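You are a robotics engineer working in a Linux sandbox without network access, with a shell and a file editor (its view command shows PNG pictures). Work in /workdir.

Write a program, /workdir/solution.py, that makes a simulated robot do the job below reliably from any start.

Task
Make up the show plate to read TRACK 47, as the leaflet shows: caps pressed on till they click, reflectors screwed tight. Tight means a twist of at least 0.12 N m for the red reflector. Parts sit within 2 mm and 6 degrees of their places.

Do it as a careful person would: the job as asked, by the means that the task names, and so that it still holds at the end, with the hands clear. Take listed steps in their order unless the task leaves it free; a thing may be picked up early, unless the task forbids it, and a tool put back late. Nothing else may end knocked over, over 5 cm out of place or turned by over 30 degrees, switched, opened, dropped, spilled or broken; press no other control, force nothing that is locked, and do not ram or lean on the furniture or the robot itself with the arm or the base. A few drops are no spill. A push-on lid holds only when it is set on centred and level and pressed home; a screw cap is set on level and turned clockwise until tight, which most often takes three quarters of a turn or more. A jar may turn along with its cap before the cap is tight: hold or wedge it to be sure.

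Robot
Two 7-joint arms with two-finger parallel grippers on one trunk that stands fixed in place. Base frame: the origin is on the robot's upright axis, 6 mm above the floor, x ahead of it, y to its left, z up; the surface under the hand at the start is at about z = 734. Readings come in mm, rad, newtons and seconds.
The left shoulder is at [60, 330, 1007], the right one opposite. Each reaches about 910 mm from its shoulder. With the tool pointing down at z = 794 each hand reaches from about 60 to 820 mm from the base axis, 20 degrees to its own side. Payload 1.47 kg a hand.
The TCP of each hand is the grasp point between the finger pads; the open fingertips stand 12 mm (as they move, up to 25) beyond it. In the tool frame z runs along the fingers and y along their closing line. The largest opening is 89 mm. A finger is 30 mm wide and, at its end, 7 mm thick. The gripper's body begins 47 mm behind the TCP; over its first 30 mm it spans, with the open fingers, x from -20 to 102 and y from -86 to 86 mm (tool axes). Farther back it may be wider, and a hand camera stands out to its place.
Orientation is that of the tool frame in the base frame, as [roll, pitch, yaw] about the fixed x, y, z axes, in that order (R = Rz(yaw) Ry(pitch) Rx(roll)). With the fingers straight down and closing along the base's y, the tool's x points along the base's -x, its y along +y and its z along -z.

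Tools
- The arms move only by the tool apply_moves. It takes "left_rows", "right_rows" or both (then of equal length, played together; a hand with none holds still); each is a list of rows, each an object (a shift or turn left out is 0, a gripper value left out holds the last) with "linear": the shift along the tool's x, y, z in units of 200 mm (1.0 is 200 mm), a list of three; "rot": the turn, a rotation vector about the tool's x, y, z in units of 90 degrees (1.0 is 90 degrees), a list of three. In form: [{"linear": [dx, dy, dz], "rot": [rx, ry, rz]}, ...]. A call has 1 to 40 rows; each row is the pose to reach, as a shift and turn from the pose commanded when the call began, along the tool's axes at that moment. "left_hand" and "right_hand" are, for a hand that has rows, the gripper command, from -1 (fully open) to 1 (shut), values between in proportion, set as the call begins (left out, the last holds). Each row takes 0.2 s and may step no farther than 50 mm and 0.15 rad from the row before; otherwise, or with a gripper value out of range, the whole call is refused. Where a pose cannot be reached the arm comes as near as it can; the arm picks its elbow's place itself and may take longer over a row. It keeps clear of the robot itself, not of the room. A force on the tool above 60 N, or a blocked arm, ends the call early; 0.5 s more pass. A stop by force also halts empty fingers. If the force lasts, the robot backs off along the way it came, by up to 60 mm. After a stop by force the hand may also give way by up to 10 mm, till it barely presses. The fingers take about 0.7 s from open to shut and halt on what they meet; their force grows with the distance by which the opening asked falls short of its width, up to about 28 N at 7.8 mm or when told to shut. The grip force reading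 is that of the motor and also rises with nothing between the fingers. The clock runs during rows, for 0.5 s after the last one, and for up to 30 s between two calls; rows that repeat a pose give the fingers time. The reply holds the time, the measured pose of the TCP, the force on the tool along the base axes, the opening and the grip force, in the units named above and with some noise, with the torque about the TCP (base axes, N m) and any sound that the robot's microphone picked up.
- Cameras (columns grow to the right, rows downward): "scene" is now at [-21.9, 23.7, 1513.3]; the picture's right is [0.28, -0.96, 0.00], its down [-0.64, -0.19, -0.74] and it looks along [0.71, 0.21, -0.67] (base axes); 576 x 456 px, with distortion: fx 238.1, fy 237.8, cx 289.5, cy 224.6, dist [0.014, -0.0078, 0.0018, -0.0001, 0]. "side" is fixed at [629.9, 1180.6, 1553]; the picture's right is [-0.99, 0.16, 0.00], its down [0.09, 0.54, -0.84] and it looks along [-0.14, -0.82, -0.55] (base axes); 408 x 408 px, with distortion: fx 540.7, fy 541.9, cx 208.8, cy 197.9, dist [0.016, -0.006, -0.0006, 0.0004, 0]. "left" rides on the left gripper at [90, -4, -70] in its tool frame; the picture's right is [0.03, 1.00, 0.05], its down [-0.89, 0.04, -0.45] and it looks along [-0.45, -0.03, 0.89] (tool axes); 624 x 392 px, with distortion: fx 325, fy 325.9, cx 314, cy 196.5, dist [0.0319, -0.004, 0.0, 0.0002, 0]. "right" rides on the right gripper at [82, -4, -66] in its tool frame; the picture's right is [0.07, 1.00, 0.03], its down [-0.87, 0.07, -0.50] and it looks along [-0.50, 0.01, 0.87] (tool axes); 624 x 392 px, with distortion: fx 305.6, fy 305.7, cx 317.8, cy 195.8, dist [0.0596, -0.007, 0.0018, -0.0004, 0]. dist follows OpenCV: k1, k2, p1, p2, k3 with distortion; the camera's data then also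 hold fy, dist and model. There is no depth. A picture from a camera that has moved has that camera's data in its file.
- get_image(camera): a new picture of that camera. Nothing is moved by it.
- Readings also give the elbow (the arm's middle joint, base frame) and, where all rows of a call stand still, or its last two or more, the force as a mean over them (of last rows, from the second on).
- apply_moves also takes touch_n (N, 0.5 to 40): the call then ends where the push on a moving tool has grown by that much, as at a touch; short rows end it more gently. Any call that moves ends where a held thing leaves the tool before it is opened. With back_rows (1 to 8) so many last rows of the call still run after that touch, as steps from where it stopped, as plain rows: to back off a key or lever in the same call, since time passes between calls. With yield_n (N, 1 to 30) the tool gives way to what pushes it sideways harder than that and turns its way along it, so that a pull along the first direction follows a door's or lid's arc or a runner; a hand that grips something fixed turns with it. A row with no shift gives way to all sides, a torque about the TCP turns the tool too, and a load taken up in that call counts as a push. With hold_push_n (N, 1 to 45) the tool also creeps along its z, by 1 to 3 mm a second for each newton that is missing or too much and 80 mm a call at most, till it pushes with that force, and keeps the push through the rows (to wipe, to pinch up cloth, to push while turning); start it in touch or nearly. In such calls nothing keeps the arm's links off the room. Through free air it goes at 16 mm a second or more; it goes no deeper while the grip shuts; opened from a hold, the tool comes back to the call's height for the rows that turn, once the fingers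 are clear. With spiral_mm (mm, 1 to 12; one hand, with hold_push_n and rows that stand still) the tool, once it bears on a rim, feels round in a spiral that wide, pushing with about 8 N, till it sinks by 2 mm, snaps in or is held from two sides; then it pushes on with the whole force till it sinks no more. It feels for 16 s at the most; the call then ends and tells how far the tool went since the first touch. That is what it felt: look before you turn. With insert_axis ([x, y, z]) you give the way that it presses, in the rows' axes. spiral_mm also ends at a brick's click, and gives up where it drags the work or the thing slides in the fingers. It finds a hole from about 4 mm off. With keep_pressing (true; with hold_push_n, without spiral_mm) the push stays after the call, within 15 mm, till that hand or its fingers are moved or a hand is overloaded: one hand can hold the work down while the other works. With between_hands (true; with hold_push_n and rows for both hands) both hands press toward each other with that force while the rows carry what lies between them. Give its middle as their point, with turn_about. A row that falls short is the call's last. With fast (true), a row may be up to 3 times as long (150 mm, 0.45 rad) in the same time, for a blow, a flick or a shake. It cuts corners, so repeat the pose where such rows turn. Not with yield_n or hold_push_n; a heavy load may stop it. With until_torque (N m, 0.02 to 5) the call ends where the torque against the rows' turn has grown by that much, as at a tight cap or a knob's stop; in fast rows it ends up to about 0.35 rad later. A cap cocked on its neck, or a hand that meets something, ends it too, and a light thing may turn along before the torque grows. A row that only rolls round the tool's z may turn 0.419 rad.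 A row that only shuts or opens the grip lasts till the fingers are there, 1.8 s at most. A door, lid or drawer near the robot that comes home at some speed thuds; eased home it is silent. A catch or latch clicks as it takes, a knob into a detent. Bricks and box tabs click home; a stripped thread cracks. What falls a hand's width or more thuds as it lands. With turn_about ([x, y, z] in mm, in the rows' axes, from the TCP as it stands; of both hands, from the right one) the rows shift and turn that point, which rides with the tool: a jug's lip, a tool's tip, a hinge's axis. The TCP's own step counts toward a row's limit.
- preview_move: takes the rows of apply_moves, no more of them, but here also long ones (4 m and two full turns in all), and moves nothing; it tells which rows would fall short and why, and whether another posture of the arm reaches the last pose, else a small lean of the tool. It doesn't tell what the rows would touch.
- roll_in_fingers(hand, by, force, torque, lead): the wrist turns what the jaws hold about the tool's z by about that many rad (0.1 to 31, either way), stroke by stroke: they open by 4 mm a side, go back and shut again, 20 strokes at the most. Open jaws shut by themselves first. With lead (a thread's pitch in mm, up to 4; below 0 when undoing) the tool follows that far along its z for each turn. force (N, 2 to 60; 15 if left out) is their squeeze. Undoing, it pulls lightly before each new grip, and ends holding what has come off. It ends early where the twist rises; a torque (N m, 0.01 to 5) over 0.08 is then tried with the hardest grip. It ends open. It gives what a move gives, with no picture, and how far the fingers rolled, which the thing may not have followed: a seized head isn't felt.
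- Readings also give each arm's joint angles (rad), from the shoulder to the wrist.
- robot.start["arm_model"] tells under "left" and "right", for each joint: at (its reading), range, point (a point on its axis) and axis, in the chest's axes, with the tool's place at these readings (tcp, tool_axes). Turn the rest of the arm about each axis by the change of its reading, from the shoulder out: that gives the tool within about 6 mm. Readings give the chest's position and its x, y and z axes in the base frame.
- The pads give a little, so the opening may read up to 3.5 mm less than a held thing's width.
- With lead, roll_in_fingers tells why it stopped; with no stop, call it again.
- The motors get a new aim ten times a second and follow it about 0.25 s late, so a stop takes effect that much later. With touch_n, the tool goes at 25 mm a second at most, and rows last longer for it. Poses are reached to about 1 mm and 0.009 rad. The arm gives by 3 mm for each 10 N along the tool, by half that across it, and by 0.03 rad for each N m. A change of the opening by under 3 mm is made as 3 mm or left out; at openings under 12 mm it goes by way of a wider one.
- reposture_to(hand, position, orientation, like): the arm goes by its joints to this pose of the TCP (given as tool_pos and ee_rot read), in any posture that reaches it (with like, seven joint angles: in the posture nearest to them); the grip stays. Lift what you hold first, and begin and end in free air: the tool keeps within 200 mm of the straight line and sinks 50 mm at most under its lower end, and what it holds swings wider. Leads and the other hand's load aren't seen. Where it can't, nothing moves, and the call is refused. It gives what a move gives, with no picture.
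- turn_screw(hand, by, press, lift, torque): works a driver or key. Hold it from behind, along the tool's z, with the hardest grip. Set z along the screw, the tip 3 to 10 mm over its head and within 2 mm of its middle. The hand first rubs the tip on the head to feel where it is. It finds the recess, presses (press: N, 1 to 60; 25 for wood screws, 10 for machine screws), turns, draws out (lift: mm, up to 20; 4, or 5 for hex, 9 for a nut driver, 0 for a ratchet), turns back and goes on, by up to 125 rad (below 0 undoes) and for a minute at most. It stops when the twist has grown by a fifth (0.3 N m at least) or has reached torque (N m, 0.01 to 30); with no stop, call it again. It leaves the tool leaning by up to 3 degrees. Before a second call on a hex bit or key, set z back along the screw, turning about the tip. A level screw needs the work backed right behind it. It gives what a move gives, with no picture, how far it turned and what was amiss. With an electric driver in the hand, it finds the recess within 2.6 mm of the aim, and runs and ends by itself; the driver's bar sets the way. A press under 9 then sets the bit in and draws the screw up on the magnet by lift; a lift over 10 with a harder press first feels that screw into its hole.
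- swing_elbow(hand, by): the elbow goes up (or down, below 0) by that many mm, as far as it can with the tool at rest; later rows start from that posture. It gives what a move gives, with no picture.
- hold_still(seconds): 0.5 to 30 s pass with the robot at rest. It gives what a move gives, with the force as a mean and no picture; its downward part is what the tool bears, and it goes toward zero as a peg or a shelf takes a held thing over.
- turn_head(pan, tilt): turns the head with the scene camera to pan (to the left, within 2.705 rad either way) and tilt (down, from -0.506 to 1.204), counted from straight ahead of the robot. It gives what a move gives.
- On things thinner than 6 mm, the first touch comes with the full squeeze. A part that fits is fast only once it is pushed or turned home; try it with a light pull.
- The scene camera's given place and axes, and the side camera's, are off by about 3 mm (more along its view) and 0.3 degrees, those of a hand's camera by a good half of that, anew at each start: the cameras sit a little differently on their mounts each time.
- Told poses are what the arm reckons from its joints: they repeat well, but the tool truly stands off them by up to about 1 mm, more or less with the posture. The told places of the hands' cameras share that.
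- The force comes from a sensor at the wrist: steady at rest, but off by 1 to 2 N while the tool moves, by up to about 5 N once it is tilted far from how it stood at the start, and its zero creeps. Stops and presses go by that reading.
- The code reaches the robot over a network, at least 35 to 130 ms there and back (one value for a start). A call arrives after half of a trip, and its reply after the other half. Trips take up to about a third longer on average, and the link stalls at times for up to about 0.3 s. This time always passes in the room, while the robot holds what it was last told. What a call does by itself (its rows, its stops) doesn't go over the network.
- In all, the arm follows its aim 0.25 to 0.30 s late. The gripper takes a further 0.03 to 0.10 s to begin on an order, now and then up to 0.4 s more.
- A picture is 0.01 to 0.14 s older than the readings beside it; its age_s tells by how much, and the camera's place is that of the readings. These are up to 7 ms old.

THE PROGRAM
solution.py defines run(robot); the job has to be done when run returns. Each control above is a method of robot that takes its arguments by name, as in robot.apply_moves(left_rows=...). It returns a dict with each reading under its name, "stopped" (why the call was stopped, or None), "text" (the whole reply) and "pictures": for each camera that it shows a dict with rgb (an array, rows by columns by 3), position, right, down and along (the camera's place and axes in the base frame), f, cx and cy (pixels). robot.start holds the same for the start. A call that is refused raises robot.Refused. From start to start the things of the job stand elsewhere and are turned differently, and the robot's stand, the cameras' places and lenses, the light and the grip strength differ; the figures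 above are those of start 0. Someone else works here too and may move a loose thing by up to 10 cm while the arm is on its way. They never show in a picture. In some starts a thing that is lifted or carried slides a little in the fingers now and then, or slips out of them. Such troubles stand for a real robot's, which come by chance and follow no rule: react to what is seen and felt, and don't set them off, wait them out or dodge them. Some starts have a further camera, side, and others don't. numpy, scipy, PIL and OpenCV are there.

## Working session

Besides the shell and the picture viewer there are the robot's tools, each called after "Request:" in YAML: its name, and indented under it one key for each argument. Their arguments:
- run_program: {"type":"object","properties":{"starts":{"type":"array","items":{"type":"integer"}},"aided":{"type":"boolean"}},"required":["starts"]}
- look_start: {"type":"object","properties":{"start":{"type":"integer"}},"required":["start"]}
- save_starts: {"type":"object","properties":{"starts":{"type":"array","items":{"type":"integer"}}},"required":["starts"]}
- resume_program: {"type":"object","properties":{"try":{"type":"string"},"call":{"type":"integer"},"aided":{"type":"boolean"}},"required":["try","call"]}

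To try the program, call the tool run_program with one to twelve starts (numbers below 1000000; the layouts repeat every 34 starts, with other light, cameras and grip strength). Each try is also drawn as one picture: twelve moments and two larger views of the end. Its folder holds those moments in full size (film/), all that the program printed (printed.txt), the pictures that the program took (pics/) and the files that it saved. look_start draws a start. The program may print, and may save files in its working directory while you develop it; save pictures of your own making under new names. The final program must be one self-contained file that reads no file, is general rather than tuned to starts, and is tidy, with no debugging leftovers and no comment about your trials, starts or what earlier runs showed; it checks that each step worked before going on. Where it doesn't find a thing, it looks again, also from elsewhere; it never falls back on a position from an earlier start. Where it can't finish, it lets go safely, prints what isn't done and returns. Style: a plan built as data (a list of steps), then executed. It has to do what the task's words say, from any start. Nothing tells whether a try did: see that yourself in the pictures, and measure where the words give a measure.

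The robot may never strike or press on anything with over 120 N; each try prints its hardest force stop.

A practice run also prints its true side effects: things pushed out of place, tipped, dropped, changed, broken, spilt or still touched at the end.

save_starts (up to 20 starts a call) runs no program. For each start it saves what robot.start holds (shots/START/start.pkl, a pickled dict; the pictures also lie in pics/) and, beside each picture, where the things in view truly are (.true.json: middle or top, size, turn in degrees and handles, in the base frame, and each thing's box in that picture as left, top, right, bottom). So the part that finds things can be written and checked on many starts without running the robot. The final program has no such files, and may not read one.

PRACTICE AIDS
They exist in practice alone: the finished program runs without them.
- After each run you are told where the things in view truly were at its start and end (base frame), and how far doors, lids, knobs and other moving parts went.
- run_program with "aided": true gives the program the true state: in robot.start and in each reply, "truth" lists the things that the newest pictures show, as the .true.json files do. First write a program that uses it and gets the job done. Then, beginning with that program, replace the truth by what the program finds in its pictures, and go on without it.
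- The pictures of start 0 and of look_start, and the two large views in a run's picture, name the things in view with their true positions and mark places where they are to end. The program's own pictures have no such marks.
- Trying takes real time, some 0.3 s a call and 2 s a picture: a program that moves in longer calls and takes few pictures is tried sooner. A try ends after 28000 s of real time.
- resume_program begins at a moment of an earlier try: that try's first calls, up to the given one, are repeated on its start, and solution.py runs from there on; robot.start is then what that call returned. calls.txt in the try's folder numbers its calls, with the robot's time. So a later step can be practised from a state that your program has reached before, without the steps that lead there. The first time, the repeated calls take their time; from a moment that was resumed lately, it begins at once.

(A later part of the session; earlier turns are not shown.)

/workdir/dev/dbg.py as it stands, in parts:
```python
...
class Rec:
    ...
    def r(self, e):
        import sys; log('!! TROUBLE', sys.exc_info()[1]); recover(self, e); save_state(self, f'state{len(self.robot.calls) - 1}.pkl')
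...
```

Request:
run_program:
  starts: [1,10,24,27,3,5,7,11]
  aided: true

```text
start 1: the program ran to its end; ended at 1245 s after 643 calls; force stops 0; side effects: none; picture: runs/034_start1/film.png
truly, at the start (base frame, mm): letter t tile middle [427.0, 360.0, 736.0], turned 143.0 degrees; letter r tile middle [406.0, 266.0, 736.0], turned 77.0 degrees; letter a tile middle [424.0, 105.0, 736.0], turned -141.0 degrees; letter c tile middle [708.0, 352.0, 736.0], turned -28.0 degrees; letter k tile middle [586.0, 399.0, 736.0], turned 4.0 degrees; figure four tile middle [682.0, 185.0, 736.0], turned -79.0 degrees; figure seven tile middle [738.0, 250.0, 736.0], turned 150.0 degrees; clamp rail middle [665.0, 30.0, 736.0], turned -83.0 degrees; clamp rail middle [763.0, 5.0, 736.0], turned 92.0 degrees; black push cap middle [553.0, -280.0, 737.0], turned -169.0 degrees; black push cap middle [815.0, -238.0, 737.0], turned -152.0 degrees; black push cap middle [698.0, -105.0, 737.0], turned 129.0 degrees; black push cap middle [462.0, -211.0, 737.0], turned 52.0 degrees; red reflector middle [683.0, -345.0, 739.0], turned 37.0 degrees; red reflector middle [580.0, -225.0, 739.0], turned 152.0 degrees; show plate back middle [585.0, 10.0, 746.0], turned -90.0 degrees
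truly, at the end (base frame, mm): letter t tile middle [584.0, 100.0, 742.0], turned -90.0 degrees; letter r tile middle [585.0, 71.0, 742.0], turned -90.0 degrees; letter a tile middle [585.0, 43.0, 742.0], turned -90.0 degrees; letter c tile middle [585.0, 15.0, 742.0], turned -90.0 degrees; letter k tile middle [585.0, -14.0, 742.0], turned -90.0 degrees; figure four tile middle [585.0, -52.0, 742.0], turned -90.0 degrees; figure seven tile middle [585.0, -80.0, 742.0], turned -90.0 degrees; clamp rail middle [616.0, 10.0, 746.0], turned -90.0 degrees; clamp rail middle [553.0, 10.0, 746.0], turned 90.0 degrees; black push cap middle [616.0, 88.0, 758.0], turned -124.0 degrees; black push cap middle [553.0, 88.0, 758.0], turned 37.0 degrees; red reflector middle [585.0, -110.0, 754.0], turned 57.0 degrees; red reflector middle [585.0, 130.0, 754.0], turned 38.0 degrees; figure one tile middle [506.0, 255.0, 736.0], turned -84.0 degrees; letter p tile middle [578.0, 296.0, 736.0], turned -113.0 degrees; purple bolt pot middle [521.0, 436.0, 758.0], turned -139.0 degrees
Done: the plate reads TRACK 47.

start 10: the program ran to its end; ended at 1358 s after 774 calls; force stops 0; side effects: none; picture: runs/034_start10/film.png
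truly, at the start (base frame, mm): letter t tile middle [683.0, 71.0, 750.0], turned 15.0 degrees; letter r tile middle [421.0, 205.0, 750.0], turned 60.0 degrees; letter a tile middle [439.0, -49.0, 750.0], turned -3.0 degrees; letter c tile middle [682.0, 160.0, 750.0], turned -67.0 degrees; letter k tile middle [513.0, -138.0, 750.0], turned 2.0 degrees; figure four tile middle [854.0, 221.0, 750.0], turned -169.0 degrees; figure seven tile middle [763.0, 188.0, 750.0], turned -45.0 degrees; clamp rail middle [742.0, -103.0, 750.0], turned -103.0 degrees; clamp rail middle [690.0, -419.0, 750.0], turned 71.0 degrees; black push cap middle [509.0, -324.0, 751.0], turned 55.0 degrees; black push cap middle [622.0, -491.0, 751.0], turned 3.0 degrees; black push cap middle [571.0, -459.0, 751.0], turned -140.0 degrees; black push cap middle [747.0, -264.0, 751.0], turned 4.0 degrees; red reflector middle [451.0, -179.0, 754.0], turned -128.0 degrees; red reflector middle [649.0, -318.0, 754.0], turned 32.0 degrees; figure one tile middle [550.0, 153.0, 750.0], turned -147.0 degrees
truly, at the end (base frame, mm): letter t tile middle [617.0, -13.0, 757.0], turned -88.0 degrees; letter r tile middle [618.0, -41.0, 757.0], turned -88.0 degrees; letter a tile middle [619.0, -69.0, 757.0], turned -88.0 degrees; letter c tile middle [619.0, -98.0, 757.0], turned -88.0 degrees; letter k tile middle [620.0, -126.0, 757.0], turned -88.0 degrees; figure four tile middle [621.0, -164.0, 757.0], turned -88.0 degrees; figure seven tile middle [622.0, -192.0, 757.0], turned -88.0 degrees; clamp rail middle [588.0, -104.0, 760.0], turned -88.0 degrees; clamp rail middle [651.0, -102.0, 760.0], turned 92.0 degrees; black push cap middle [591.0, -182.0, 772.0], turned 57.0 degrees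; black push cap middle [649.0, -24.0, 772.0], turned 50.0 degrees; black push cap middle [586.0, -26.0, 772.0], turned -93.0 degrees; black push cap middle [653.0, -180.0, 772.0], turned 6.0 degrees; red reflector middle [616.0, 17.0, 768.0], turned 86.0 degrees; red reflector middle [623.0, -223.0, 768.0], turned -118.0 degrees; purple bolt pot middle [575.0, 336.0, 775.0], turned -168.0 degrees
Once more, since the rail has slid in the fingers.
Once more, since the rail has slid in the fingers.
Once more, since the rail doesn't go into its seat.
Once more, since the part slipped from the right hand.
Done: the plate reads TRACK 47.

start 24: the program ran to its end; ended at 1317 s after 725 calls; force stops 0; side effects: none; picture: runs/034_start24/film.png
truly, at the start (base frame, mm): letter t tile middle [851.0, 68.0, 736.0], turned 50.0 degrees; letter r tile middle [710.0, 27.0, 736.0], turned 137.0 degrees; letter a tile middle [498.0, 293.0, 736.0], turned -22.0 degrees; letter c tile middle [650.0, 70.0, 736.0], turned -57.0 degrees; letter k tile middle [760.0, 127.0, 736.0], turned 87.0 degrees; figure four tile middle [479.0, 185.0, 736.0], turned 122.0 degrees; figure seven tile middle [619.0, 309.0, 736.0], turned 79.0 degrees; clamp rail middle [653.0, -107.0, 736.0], turned -85.0 degrees; clamp rail middle [711.0, -144.0, 736.0], turned 95.0 degrees; black push cap middle [436.0, -256.0, 737.0], turned -93.0 degrees; black push cap middle [521.0, -351.0, 737.0], turned 102.0 degrees; black push cap middle [414.0, -207.0, 737.0], turned -75.0 degrees; black push cap middle [567.0, -316.0, 737.0], turned -95.0 degrees; red reflector middle [485.0, -289.0, 739.0], turned 179.0 degrees; red reflector middle [441.0, -141.0, 739.0], turned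 -13.0 degrees; figure one tile middle [503.0, 120.0, 736.0], turned -76.0 degrees
truly, at the end (base frame, mm): letter t tile middle [574.0, -20.0, 743.0], turned -92.0 degrees; letter r tile middle [573.0, -48.0, 743.0], turned -92.0 degrees; letter a tile middle [572.0, -76.0, 743.0], turned -92.0 degrees; letter c tile middle [571.0, -104.0, 743.0], turned -92.0 degrees; letter k tile middle [570.0, -132.0, 743.0], turned -92.0 degrees; figure four tile middle [568.0, -170.0, 743.0], turned -92.0 degrees; figure seven tile middle [567.0, -198.0, 743.0], turned -93.0 degrees; clamp rail middle [539.0, -108.0, 746.0], turned -92.0 degrees; clamp rail middle [602.0, -111.0, 746.0], turned 88.0 degrees; black push cap middle [536.0, -185.0, 758.0], turned -95.0 degrees; black push cap middle [598.0, -188.0, 758.0], turned -77.0 degrees; red reflector middle [566.0, -228.0, 754.0], turned 94.0 degrees; red reflector middle [575.0, 10.0, 754.0], turned -98.0 degrees; purple bolt pot middle [552.0, 359.0, 761.0], turned -119.0 degrees; gold bolt pot middle [507.0, 436.0, 761.0], turned 9.0 degrees; blue bolt pot middle [619.0, 375.0, 761.0], turned 130.0 degrees
Once more, since the tile T has slid in the fingers.
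Once more, since the tile 7 has slid in the fingers.
Done: the plate reads TRACK 47.

start 27: the program ran to its end; ended at 1358 s after 722 calls; force stops 0; side effects: none; picture: runs/034_start27/film.png
truly, at the start (base frame, mm): letter t tile middle [424.0, 5.0, 752.0], turned 7.0 degrees; letter r tile middle [569.0, 278.0, 752.0], turned -47.0 degrees; letter a tile middle [670.0, 301.0, 752.0], turned 160.0 degrees; letter c tile middle [760.0, 42.0, 752.0], turned 165.0 degrees; letter k tile middle [754.0, 134.0, 752.0], turned 36.0 degrees; figure four tile middle [798.0, 179.0, 752.0], turned -143.0 degrees; figure seven tile middle [465.0, 219.0, 752.0], turned -51.0 degrees; clamp rail middle [687.0, -84.0, 753.0], turned -97.0 degrees; clamp rail middle [732.0, -122.0, 753.0], turned -97.0 degrees; black push cap middle [608.0, -321.0, 753.0], turned -96.0 degrees; black push cap middle [696.0, -259.0, 753.0], turned 72.0 degrees; black push cap middle [712.0, 47.0, 753.0], turned -20.0 degrees; black push cap middle [499.0, -318.0, 753.0], turned 40.0 degrees; red reflector middle [370.0, -272.0, 756.0], turned -4.0 degrees; red reflector middle [447.0, -407.0, 756.0], turned 156.0 degrees; figure one tile middle [607.0, 148.0, 752.0], turned -157.0 degrees
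truly, at the end (base frame, mm): letter t tile middle [604.0, -5.0, 759.0], turned -95.0 degrees; letter r tile middle [601.0, -33.0, 759.0], turned -95.0 degrees; letter a tile middle [599.0, -61.0, 759.0], turned -95.0 degrees; letter c tile middle [596.0, -89.0, 759.0], turned -95.0 degrees; letter k tile middle [594.0, -118.0, 759.0], turned -95.0 degrees; figure four tile middle [590.0, -156.0, 759.0], turned -95.0 degrees; figure seven tile middle [587.0, -184.0, 759.0], turned -95.0 degrees; clamp rail middle [627.0, -97.0, 762.0], turned -95.0 degrees; clamp rail middle [564.0, -92.0, 762.0], turned -95.0 degrees; black push cap middle [634.0, -19.0, 774.0], turned -56.0 degrees; black push cap middle [620.0, -175.0, 774.0], turned 67.0 degrees; black push cap middle [558.0, -169.0, 774.0], turned -115.0 degrees; black push cap middle [571.0, -13.0, 774.0], turned 81.0 degrees; red reflector middle [585.0, -214.0, 771.0], turned -174.0 degrees; red reflector middle [606.0, 26.0, 771.0], turned 30.0 degrees; purple bolt pot middle [602.0, 342.0, 775.0], turned -150.0 degrees
Once more, since the part slipped from the left hand.
Once more, since the part slipped from the left hand.
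Once more, since the part slipped from the left hand.
Done: the plate reads TRACK 47.

start 3: the program ran to its end; ended at 698 s after 382 calls; force stops 0; side effects: none; picture: runs/034_start3/film.png
truly, at the start (base frame, mm): letter t tile middle [633.0, 237.0, 742.0], turned -117.0 degrees; letter r tile middle [443.0, -53.0, 742.0], turned 119.0 degrees; letter a tile middle [408.0, 347.0, 742.0], turned -45.0 degrees; letter c tile middle [791.0, 250.0, 742.0], turned 137.0 degrees; letter k tile middle [436.0, 244.0, 742.0], turned 106.0 degrees; figure four tile middle [555.0, 353.0, 742.0], turned -108.0 degrees; figure seven tile middle [736.0, 318.0, 742.0], turned 44.0 degrees; clamp rail middle [670.0, -35.0, 742.0], turned -77.0 degrees; clamp rail middle [730.0, 23.0, 742.0], turned -81.0 degrees; black push cap middle [442.0, -143.0, 743.0], turned 93.0 degrees; black push cap middle [736.0, -134.0, 743.0], turned 67.0 degrees; black push cap middle [709.0, -48.0, 743.0], turned 123.0 degrees; black push cap middle [582.0, -363.0, 743.0], turned 162.0 degrees; red reflector middle [609.0, -258.0, 746.0], turned -35.0 degrees; red reflector middle [525.0, -268.0, 746.0], turned 12.0 degrees; show plate back middle [575.0, -29.0, 753.0], turned -87.0 degrees
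truly, at the end (base frame, mm): letter t tile middle [570.0, 62.0, 749.0], turned -87.0 degrees; letter r tile middle [572.0, 33.0, 749.0], turned -87.0 degrees; letter a tile middle [573.0, 4.0, 749.0], turned -87.0 degrees; letter c tile middle [574.0, -25.0, 749.0], turned -87.0 degrees; letter k tile middle [575.0, -54.0, 749.0], turned -87.0 degrees; figure four tile middle [577.0, -92.0, 749.0], turned -87.0 degrees; figure seven tile middle [579.0, -122.0, 749.0], turned -87.0 degrees; clamp rail middle [607.0, -28.0, 752.0], turned -88.0 degrees; clamp rail middle [587.0, 12.0, 765.0], turned -85.0 degrees; black push cap middle [442.0, -143.0, 743.0], turned 93.0 degrees; black push cap middle [736.0, -134.0, 743.0], turned 67.0 degrees; black push cap middle [709.0, -48.0, 743.0], turned 123.0 degrees; black push cap middle [582.0, -363.0, 743.0], turned 162.0 degrees; red reflector middle [609.0, -258.0, 746.0], turned -35.0 degrees; red reflector middle [525.0, -268.0, 746.0], turned 12.0 degrees; figure one tile middle [529.0, 283.0, 742.0], turned -39.0 degrees
Once more, since the part slipped from the left hand.
Once more, since the part slipped from the left hand.
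Once more, since the part slipped from the left hand.
Once more, since the part slipped from the left hand.
Stopped, since neither hand can get at the rail. Not done: lay the bottom clamp rail over its pins; check the rails; press the top left cap on; press the bottom left cap on; press the top right cap on; press the bottom right cap on; screw the left reflector tight; screw the right reflector tight.

start 5: the program ran to its end; ended at 1157 s after 607 calls; force stops 0; side effects: none; picture: runs/034_start5/film.png
truly, at the start (base frame, mm): letter t tile middle [488.0, 203.0, 737.0], turned -98.0 degrees; letter r tile middle [471.0, -6.0, 737.0], turned -170.0 degrees; letter a tile middle [752.0, 208.0, 737.0], turned -32.0 degrees; letter c tile middle [672.0, 382.0, 737.0], turned 14.0 degrees; letter k tile middle [605.0, 266.0, 737.0], turned -23.0 degrees; figure four tile middle [671.0, 256.0, 737.0], turned 89.0 degrees; figure seven tile middle [489.0, 333.0, 737.0], turned -7.0 degrees; clamp rail middle [679.0, 35.0, 737.0], turned -100.0 degrees; clamp rail middle [754.0, -13.0, 737.0], turned -90.0 degrees; black push cap middle [666.0, -235.0, 738.0], turned -93.0 degrees; black push cap middle [509.0, -81.0, 738.0], turned 108.0 degrees; black push cap middle [505.0, -264.0, 738.0], turned -17.0 degrees; black push cap middle [761.0, -307.0, 738.0], turned 163.0 degrees; red reflector middle [538.0, -318.0, 740.0], turned 54.0 degrees; red reflector middle [513.0, -354.0, 740.0], turned -141.0 degrees; figure one tile middle [542.0, 260.0, 737.0], turned -92.0 degrees
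truly, at the end (base frame, mm): letter t tile middle [585.0, 86.0, 744.0], turned -88.0 degrees; letter r tile middle [586.0, 58.0, 744.0], turned -88.0 degrees; letter a tile middle [587.0, 30.0, 744.0], turned -88.0 degrees; letter c tile middle [588.0, 3.0, 744.0], turned -88.0 degrees; letter k tile middle [589.0, -24.0, 744.0], turned -88.0 degrees; figure four tile middle [591.0, -61.0, 744.0], turned -88.0 degrees; figure seven tile middle [591.0, -89.0, 744.0], turned -88.0 degrees; clamp rail middle [618.0, -1.0, 747.0], turned -88.0 degrees; clamp rail middle [558.0, -3.0, 747.0], turned -88.0 degrees; black push cap middle [621.0, -76.0, 758.0], turned -92.0 degrees; black push cap middle [561.0, -79.0, 758.0], turned 111.0 degrees; black push cap middle [555.0, 73.0, 758.0], turned 30.0 degrees; black push cap middle [616.0, 75.0, 758.0], turned -150.0 degrees; red reflector middle [584.0, 115.0, 755.0], turned -11.0 degrees; red reflector middle [593.0, -118.0, 755.0], turned -116.0 degrees; figure one tile middle [542.0, 260.0, 737.0], turned -92.0 degrees
Once more, since the rail has moved.
Done: the plate reads TRACK 47.

start 7: the program ran to its end; ended at 1193 s after 663 calls; force stops 0; side effects: none; picture: runs/034_start7/film.png
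truly, at the start (base frame, mm): letter t tile middle [742.0, 379.0, 744.0], turned -40.0 degrees; letter r tile middle [615.0, 472.0, 744.0], turned -91.0 degrees; letter a tile middle [399.0, 428.0, 744.0], turned -177.0 degrees; letter c tile middle [690.0, 444.0, 744.0], turned -65.0 degrees; letter k tile middle [815.0, 394.0, 744.0], turned 15.0 degrees; figure four tile middle [700.0, 188.0, 744.0], turned 35.0 degrees; figure seven tile middle [450.0, 57.0, 744.0], turned 180.0 degrees; clamp rail middle [749.0, -34.0, 744.0], turned 101.0 degrees; clamp rail middle [389.0, 260.0, 744.0], turned 100.0 degrees; black push cap middle [554.0, -207.0, 745.0], turned -136.0 degrees; black push cap middle [685.0, -178.0, 745.0], turned -80.0 degrees; black push cap middle [695.0, 61.0, 745.0], turned -132.0 degrees; black push cap middle [585.0, -217.0, 745.0], turned -95.0 degrees; red reflector middle [468.0, 0.0, 748.0], turned 83.0 degrees; red reflector middle [409.0, -83.0, 748.0], turned 124.0 degrees; figure one tile middle [524.0, 321.0, 744.0], turned -139.0 degrees
truly, at the end (base frame, mm): letter t tile middle [601.0, 154.0, 751.0], turned -84.0 degrees; letter r tile middle [604.0, 125.0, 751.0], turned -84.0 degrees; letter a tile middle [607.0, 97.0, 751.0], turned -84.0 degrees; letter c tile middle [610.0, 68.0, 751.0], turned -84.0 degrees; letter k tile middle [614.0, 40.0, 751.0], turned -84.0 degrees; figure four tile middle [618.0, 2.0, 751.0], turned -84.0 degrees; figure seven tile middle [621.0, -27.0, 751.0], turned -84.0 degrees; clamp rail middle [579.0, 60.0, 754.0], turned 96.0 degrees; clamp rail middle [642.0, 67.0, 754.0], turned 96.0 degrees; black push cap middle [651.0, -11.0, 766.0], turned -130.0 degrees; black push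 cap middle [571.0, 139.0, 766.0], turned -163.0 degrees; black push cap middle [634.0, 146.0, 766.0], turned -126.0 degrees; black push cap middle [588.0, -18.0, 766.0], turned -101.0 degrees; red reflector middle [624.0, -57.0, 763.0], turned 64.0 degrees; red reflector middle [598.0, 184.0, 763.0], turned 150.0 degrees; figure one tile middle [524.0, 321.0, 744.0], turned -139.0 degrees
Once more, since the cap has moved.
Done: the plate reads TRACK 47.

start 11: the program ran to its end; ended at 1428 s after 801 calls; force stops 0; side effects: none; picture: runs/034_start11/film.png
truly, at the start (base frame, mm): letter t tile middle [431.0, 49.0, 742.0], turned 56.0 degrees; letter r tile middle [477.0, -52.0, 742.0], turned 75.0 degrees; letter a tile middle [858.0, 186.0, 742.0], turned 79.0 degrees; letter c tile middle [723.0, 28.0, 742.0], turned 115.0 degrees; letter k tile middle [505.0, 21.0, 742.0], turned -21.0 degrees; figure four tile middle [505.0, 176.0, 742.0], turned -109.0 degrees; figure seven tile middle [756.0, 224.0, 742.0], turned -148.0 degrees; clamp rail middle [718.0, -163.0, 743.0], turned 78.0 degrees; clamp rail middle [789.0, -61.0, 743.0], turned -98.0 degrees; black push cap middle [722.0, -414.0, 743.0], turned -109.0 degrees; black push cap middle [539.0, -161.0, 743.0], turned 169.0 degrees; black push cap middle [734.0, -303.0, 743.0], turned 98.0 degrees; black push cap middle [615.0, -285.0, 743.0], turned -178.0 degrees; red reflector middle [447.0, -200.0, 746.0], turned 54.0 degrees; red reflector middle [651.0, -344.0, 746.0], turned -48.0 degrees; figure one tile middle [555.0, 224.0, 742.0], turned -111.0 degrees
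truly, at the end (base frame, mm): letter t tile middle [623.0, 16.0, 749.0], turned -93.0 degrees; letter r tile middle [622.0, -13.0, 749.0], turned -93.0 degrees; letter a tile middle [620.0, -42.0, 749.0], turned -93.0 degrees; letter c tile middle [618.0, -71.0, 749.0], turned -93.0 degrees; letter k tile middle [617.0, -100.0, 749.0], turned -93.0 degrees; figure four tile middle [614.0, -139.0, 749.0], turned -93.0 degrees; figure seven tile middle [613.0, -167.0, 749.0], turned -93.0 degrees; clamp rail middle [650.0, -78.0, 753.0], turned 87.0 degrees; clamp rail middle [586.0, -74.0, 753.0], turned -93.0 degrees; red reflector middle [611.0, -198.0, 761.0], turned -31.0 degrees; red reflector middle [625.0, 47.0, 761.0], turned -89.0 degrees; purple bolt pot middle [593.0, 362.0, 767.0], turned -90.0 degrees; figure one tile middle [555.0, 224.0, 742.0], turned -111.0 degrees; gold bolt pot middle [542.0, 461.0, 767.0], turned -12.0 degrees; letter p tile middle [679.0, 269.0, 742.0], turned -114.0 degrees; blue bolt pot middle [679.0, 430.0, 767.0], turned 103.0 degrees
Once more, since the part slipped from the right hand.
Once more, since the tile 7 has slid in the fingers.
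Once more, since the reflector didn't screw down tight.
Done: the plate reads TRACK 47.
```

```bash
cd /workdir; cp -r src src_v3; W=170 dev/E 034_start3 | tail -12; dev/T 034_start3 rail; grep -h SLOW runs/034*/log.txt; ls runs/034_start3/film | tail -4; W=140 dev/E 034_start11 | sed -n '/== reflector/,$p' | grep -v sight
```

```text
 >look_about [721. 58. 736.]
 settle rail [727.44 27.32 736.33] [-6.5 0.2 -82.3] low -1.9 share 0.78/411
 = found [('rail', '[727.44 27.32 736.33] [-6.5 0.2 -82.3]')]
 = take rail left STAGE [727.44 27.32 736.33] [-6.5 0.2 -82.3] grip [0. -0. 6.] [-46. -2. 28.] -> [476.3 -3.57 736.9] [-0.1 -0.1 -87.3]
 sight9 rail 0.66 [-1.28 0.26 -0.79] [-0. 0. 0.] at [727.4 28.6 737.4]
 gap[touch_table] rail -0.13
 sight1 rail 0.48 [-1.02 -0.03 -0.02] [-0. 0. -0.] at [727.3 29.6 738.2]
!! TROUBLE the part slipped from the left hand
 >look_about [536. 5. 779.]
 settle rail [590.24 27.74 766.37] [101.4 -1.5 -85.2] low 15.4 share 0.54/309
 = found [('rail', '[591.44 13.13 767.3] [101. -1. -85.2]')]
 = SLOW choose 20.0
#4 (670, -35, 742) 0; #4 (730, 23, 742) 0; #300 (607, -27, 784) 0; #302 (607, -28, 778) 0; #309 (607, -28, 752) 0; #325 (729, 24, 742) 0; #350 (729, 28, 742) 0; #377 (587, 12, 765) 104; 
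 = SLOW choose 64.0
 = SLOW choose 51.2
 = SLOW choose 20.0
08_331s.png
09_459s.png
10_575s.png
11_698s.png
== reflector (-120.1, 0, 14.8) call 633
 = take reflector right final [651.03 -345.27 737.49] [0. 0. 0.] grip [165. -0. 0.] [0. 0. 33.] -> [624.84 46.14 753.33] [0. -0. 41.9]
 gap[touch_table] reflector 1.23
 gap[insert] reflector 4.78
 REFL twist 0.51
 gap[touch_top] reflector 0.05
== reflector (120.1, 0, 14.8) call 669
 = take reflector right final [448.32 -199.56 738.22] [0. 0. 0.] grip [-165. -0. 0.] [0. 0. 33.] -> [611.39 -198.32 753.26] [0. -0. -3.1]
 gap[touch_table] reflector 0.93
 gap[insert] reflector 4.81
 REFL twist 0.01
 REFL twist 0.0
 REFL twist 0.0
 gap[touch_top] reflector -0.01
!! TROUBLE the reflector didn't screw down tight
 >look_about [611. -199. 753.]
 settle reflector [646.65 -144.13 750.07] [90. 0. -3.9] low -0.5 share 0.61/49
 = found [('reflector', '[610.48 -199.96 752.99] [3.1 -0. -178.2]')]
 = SLOW choose 51.2
 gap[mount] reflector -0.28
 REFL twist 0.62
 gap[touch_top] reflector -0.09
```

```bash
cd /workdir && sed -n '/== reflector (120/,$p' runs/034_start11/log.txt | grep -v 'true\|fit\[' | awk '/roll_|REFL|gap|TROUBLE|found/{print; c=3; next} c>0{print; c--}' | cut -c1-230 | head -60; dev/V 034_start3 376 381
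```

```text
  gap[touch_table] reflector 0.93
   #677 pic
  sight1 reflector 1.00 [ 0.    0.27 -0.01] [0. 0. 0.] at [ 448.3 -199.6  738.4]
   #678 1127.0 apply r 2  [448.4, -200.2, 771.4] F[-0.4, 0.2, 0.1] Tz0.01 w38.9 q3=-268.0 
  gap[insert] reflector 4.81
   #689 1191.4 roll_ r 0 {'by': 15, 'force': 28, 'torque': 0.18, 'lead': 1.0} [611.8, -197.9, 790.8] F[-0.1, 0.2, -0.1] Tz0.01 w36.3 q3=-221.9 fingers rolled: 14.992 | strokes: 6
   #690 1194.2 apply r 11  [611.7, -197.1, 790.5] F[-0.2, 0.2, 0.1] Tz0.02 w36.3 q3=-250.9 
   #691 1197.5 apply r 13  [611.7, -198.1, 790.9] F[-0.1, 0.4, 0.0] Tz0.02 w36.3 q3=-279.8 
   #692 1248.5 roll_ r 0 {'by': 15, 'force': 28, 'torque': 0.18, 'lead': 1.0} [611.7, -197.5, 795.3] F[0.2, 0.8, 0.8] Tz0.01 w0.0 q3=-259.9 fingers rolled: 11.397 | strokes: 5 | stopped: the grip shut on nothing
   #693 1250.1 apply r 5  [611.4, -197.6, 795.4] F[-0.3, 0.5, 0.0] Tz0.0 w0.0 q3=-274.0 
   #694 1252.2 apply r 7  [611.5, -197.9, 795.4] F[-0.3, 0.3, 0.0] Tz0.01 w0.0 q3=-288.1 
   #695 1253.4 apply r 3 {'right_hand': 1.0} [611.5, -197.7, 795.6] F[-0.4, 0.4, -0.1] Tz0.0 w0.0 q3=-288.1 
  REFL twist 0.01
   #716 1276.0 roll_ r 0 {'by': 15, 'force': 28, 'torque': 0.18, 'lead': 1.0} [611.7, -197.6, 795.6] F[-0.4, 0.4, -0.1] Tz0.0 w0.0 q3=-281.0 fingers rolled: 0.0 | strokes: 0 | stopped: the jaws are shut, and hold nothing
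   #717 1276.8 apply r 1  [611.7, -197.6, 795.6] F[-0.4, 0.4, -0.1] Tz0.0 w0.0 q3=-281.0 
   #718 1277.8 apply r 2  [611.7, -197.6, 795.6] F[-0.4, 0.5, -0.1] Tz0.01 w0.0 q3=-281.0 
   #719 1279.1 apply r 3 {'right_hand': 1.0} [611.7, -197.6, 795.6] F[-0.3, 0.5, -0.1] Tz0.01 w0.0 q3=-281.0 
  REFL twist 0.0
   #740 1301.7 roll_ r 0 {'by': 15, 'force': 28, 'torque': 0.18, 'lead': 1.0} [611.7, -197.5, 795.6] F[-0.4, 0.4, -0.1] Tz0.01 w0.0 q3=-275.2 fingers rolled: 0.0 | strokes: 0 | stopped: the jaws are shut, and hold nothing
   #741 1302.5 apply r 1  [611.7, -197.5, 795.6] F[-0.4, 0.6, -0.1] Tz0.01 w0.0 q3=-275.2 
   #742 1303.5 apply r 2  [611.6, -197.5, 795.6] F[-0.2, 0.5, -0.1] Tz0.01 w0.0 q3=-274.9 
   #743 1304.8 apply r 3 {'right_hand': 1.0} [611.7, -197.5, 795.6] F[-0.3, 0.6, 0.0] Tz0.01 w0.0 q3=-274.9 
  REFL twist 0.0
   #764 1327.1 apply r 3 {'right_hand': 0.13} [611.8, -197.4, 795.5] F[-0.2, 0.6, 0.0] Tz0.0 w38.9 q3=-267.9 
   #765 1329.7 apply r 10  [610.5, -198.8, 811.8] F[-0.2, 0.4, 0.1] Tz0.0 w38.9 q3=-290.0 
   #766 1331.5 apply r 3 {'right_hand': 1.0} [610.6, -198.9, 811.8] F[-0.3, 0.5, 0.2] Tz0.0 w0.0 q3=-290.0 
  gap[touch_top] reflector -0.01
   #771 1337.9 apply r 3  [610.1, -198.8, 812.6] F[-0.2, 0.7, 0.1] Tz0.01 w0.0 q3=-289.8 
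!! TROUBLE the reflector didn't screw down tight
   #772 1339.5 apply r 3 {'right_hand': 0.13} [610.1, -198.9, 812.6] F[-0.1, 0.6, 0.0] Tz0.0 w38.9 q3=-289.8 
   #773 1340.8 apply r 3  [610.3, -199.1, 827.6] F[-0.2, 0.6, 0.2] Tz0.0 w38.9 q3=-291.9 
  >look_about [ 611. -199.  753.]
 = found [('reflector', '[ 610.48 -199.96  752.99] [   3.1   -0.  -178.2]')]
 = SLOW choose 51.2
   #781 1387.9 apply r 14 {'right_hand': 0.13} [611.4, -198.4, 812.5] F[-0.3, 0.4, 0.2] Tz0.01 w38.9 q3=-258.1 
   #782 1389.1 apply r 3 {'touch_n': 2.5} [611.4, -198.4, 801.3] F[-0.1, 0.4, 0.1] Tz0.01 w38.9 q3=-256.1 
  gap[mount] reflector -0.28
   #784 1405.0 roll_ r 0 {'by': 15, 'force': 28, 'torque': 0.18, 'lead': 0.1} [611.8, -198.4, 786.4] F[-0.3, 0.2, 0.1] Tz0.01 w37.5 q3=-253.1 fingers rolled: 0.017 | strokes: 2 | stopped: the twist at the wrist rose to the torque 
   #785 1405.8 apply r 1  [611.8, -198.2, 786.4] F[-0.3, 0.2, 0.0] Tz0.01 w37.5 q3=-254.1 
   #786 1406.8 apply r 2  [611.9, -198.3, 786.6] F[-0.2, 0.3, 0.0] Tz0.01 w37.5 q3=-255.0 
   #787 1408.5 apply r 3 {'right_hand': 1.0} [611.9, -198.3, 786.6] F[-0.2, 0.1, 0.1] Tz0.0 w24.8 q3=-255.0 
  REFL twist 0.62
   #792 1414.0 apply r 3 {'right_hand': 0.13} [611.9, -198.3, 786.5] F[-0.1, 0.2, 0.0] Tz0.01 w38.4 q3=-253.8 
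   #793 1415.4 apply r 4  [611.4, -198.0, 813.0] F[-0.2, 0.4, -0.2] Tz0.0 w38.4 q3=-259.1 
   #794 1417.0 apply r 3 {'right_hand': 1.0} [611.4, -197.9, 812.9] F[-0.2, 0.3, -0.2] Tz0.0 w0.0 q3=-259.1 
  gap[touch_top] reflector -0.09
   #799 1423.6 apply r 3  [611.2, -197.9, 812.5] F[0.0, 0.1, -0.1] Tz0.01 w0.0 q3=-258.8 
   #800 1424.6 repos r 0  [611.5, -198.4, 812.8] F[0.1, 0.1, 0.0] Tz0.01 w0.0 q3=-255.1 
   #801 1428.4 apply r 16  [498.7, -376.8, 1010.7] F[-0.1, 0.3, -0.2] Tz0.01 w0.0 q3=-343.1 
```

View /workdir/dev/m1.png

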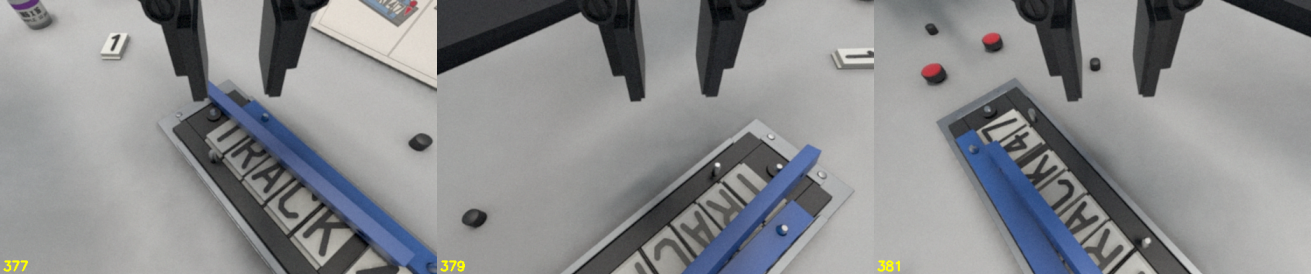

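```bash
cd /workdir && cat > dev/roll.py <<'E'
import pickle,sys,glob
for d in sorted(sum((glob.glob(f'runs/{a}*') for a in sys.argv[1:]),[])):
    C=pickle.load(open(d+'/calls.pkl','rb')); out=[]
    for i,c in enumerate(C):
        if c[0]=='roll_in_fingers':
            s=c[1]['hand']; p=C[i-1][2]; r=c[2]
            out.append(f"{s[0]} {r[s+'_tool_pos'][2]-p[s+'_tool_pos'][2]:+.1f}/{r.get('fingers rolled'):.0f}{'*' if r['stopped'] else ''} F{p[s+'_force'][2]:.1f}")
    if out: print(d[5:],' | '.join(out))
E
python3 dev/roll.py 033 034 027
```

```text
027_start0 l -2.6/15 F3.9 | l -0.8/7* F-0.5 | r -1.8/15 F2.8 | r -0.8/6* F0.7
027_start8 l -1.2/15 F3.7 | l -2.8/10* F0.1 | r -0.5/15 F3.7 | r -0.6/7* F0.1
027_start9 r -0.1/15 F3.6 | r -0.3/8* F0.2 | r -1.1/15 F4.3 | r -0.9/8* F0.5
033_start12 r -1.9/15 F1.8 | r -1.1/9* F-0.3 | r -3.2/15 F3.2 | r -1.6/10* F-0.4
033_start17 r -0.9/15 F4.5 | r +0.4/9* F0.8 | r -1.5/15 F3.4 | r -0.3/8* F0.5
033_start4 r -3.1/15 F2.8 | r -0.4/8* F-0.1 | r -3.8/15 F3.7 | r -1.8/9* F0.3
033_start6 l -1.9/15 F3.5 | l -2.0/13* F-0.5 | r -2.1/15 F3.2 | r -0.8/13* F-0.7
034_start1 l -2.3/15 F3.4 | l -1.4/11* F-0.7 | r -2.2/15 F2.7 | r -0.8/10* F-1.1
034_start10 r -2.6/15 F4.3 | r -0.5/6* F0.7 | r -2.0/15 F4.2 | r -0.8/7* F0.7
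034_start11 r -0.5/15 F3.4 | r -0.3/11* F0.4 | r -0.1/15 F3.8 | r +4.4/11* F0.0 | r +0.0/0* F-0.1 | r +0.0/0* F0.0 | r +0.2/0* F0.2
034_start24 r -1.7/15 F3.8 | r -1.6/12* F0.5 | r -1.7/15 F4.8 | r -1.4/12* F0.5
034_start27 r -2.9/15 F3.6 | r -2.4/13* F-0.3 | r -2.5/15 F4.0 | r -2.7/13* F-0.3
034_start5 l -2.5/15 F3.5 | l -1.5/9* F0.3 | r -2.0/15 F2.8 | r -1.0/10* F-0.7
034_start7 l -1.9/15 F4.0 | l -2.2/10* F0.1 | l -2.8/15 F3.6 | l -1.8/10* F0.1
```

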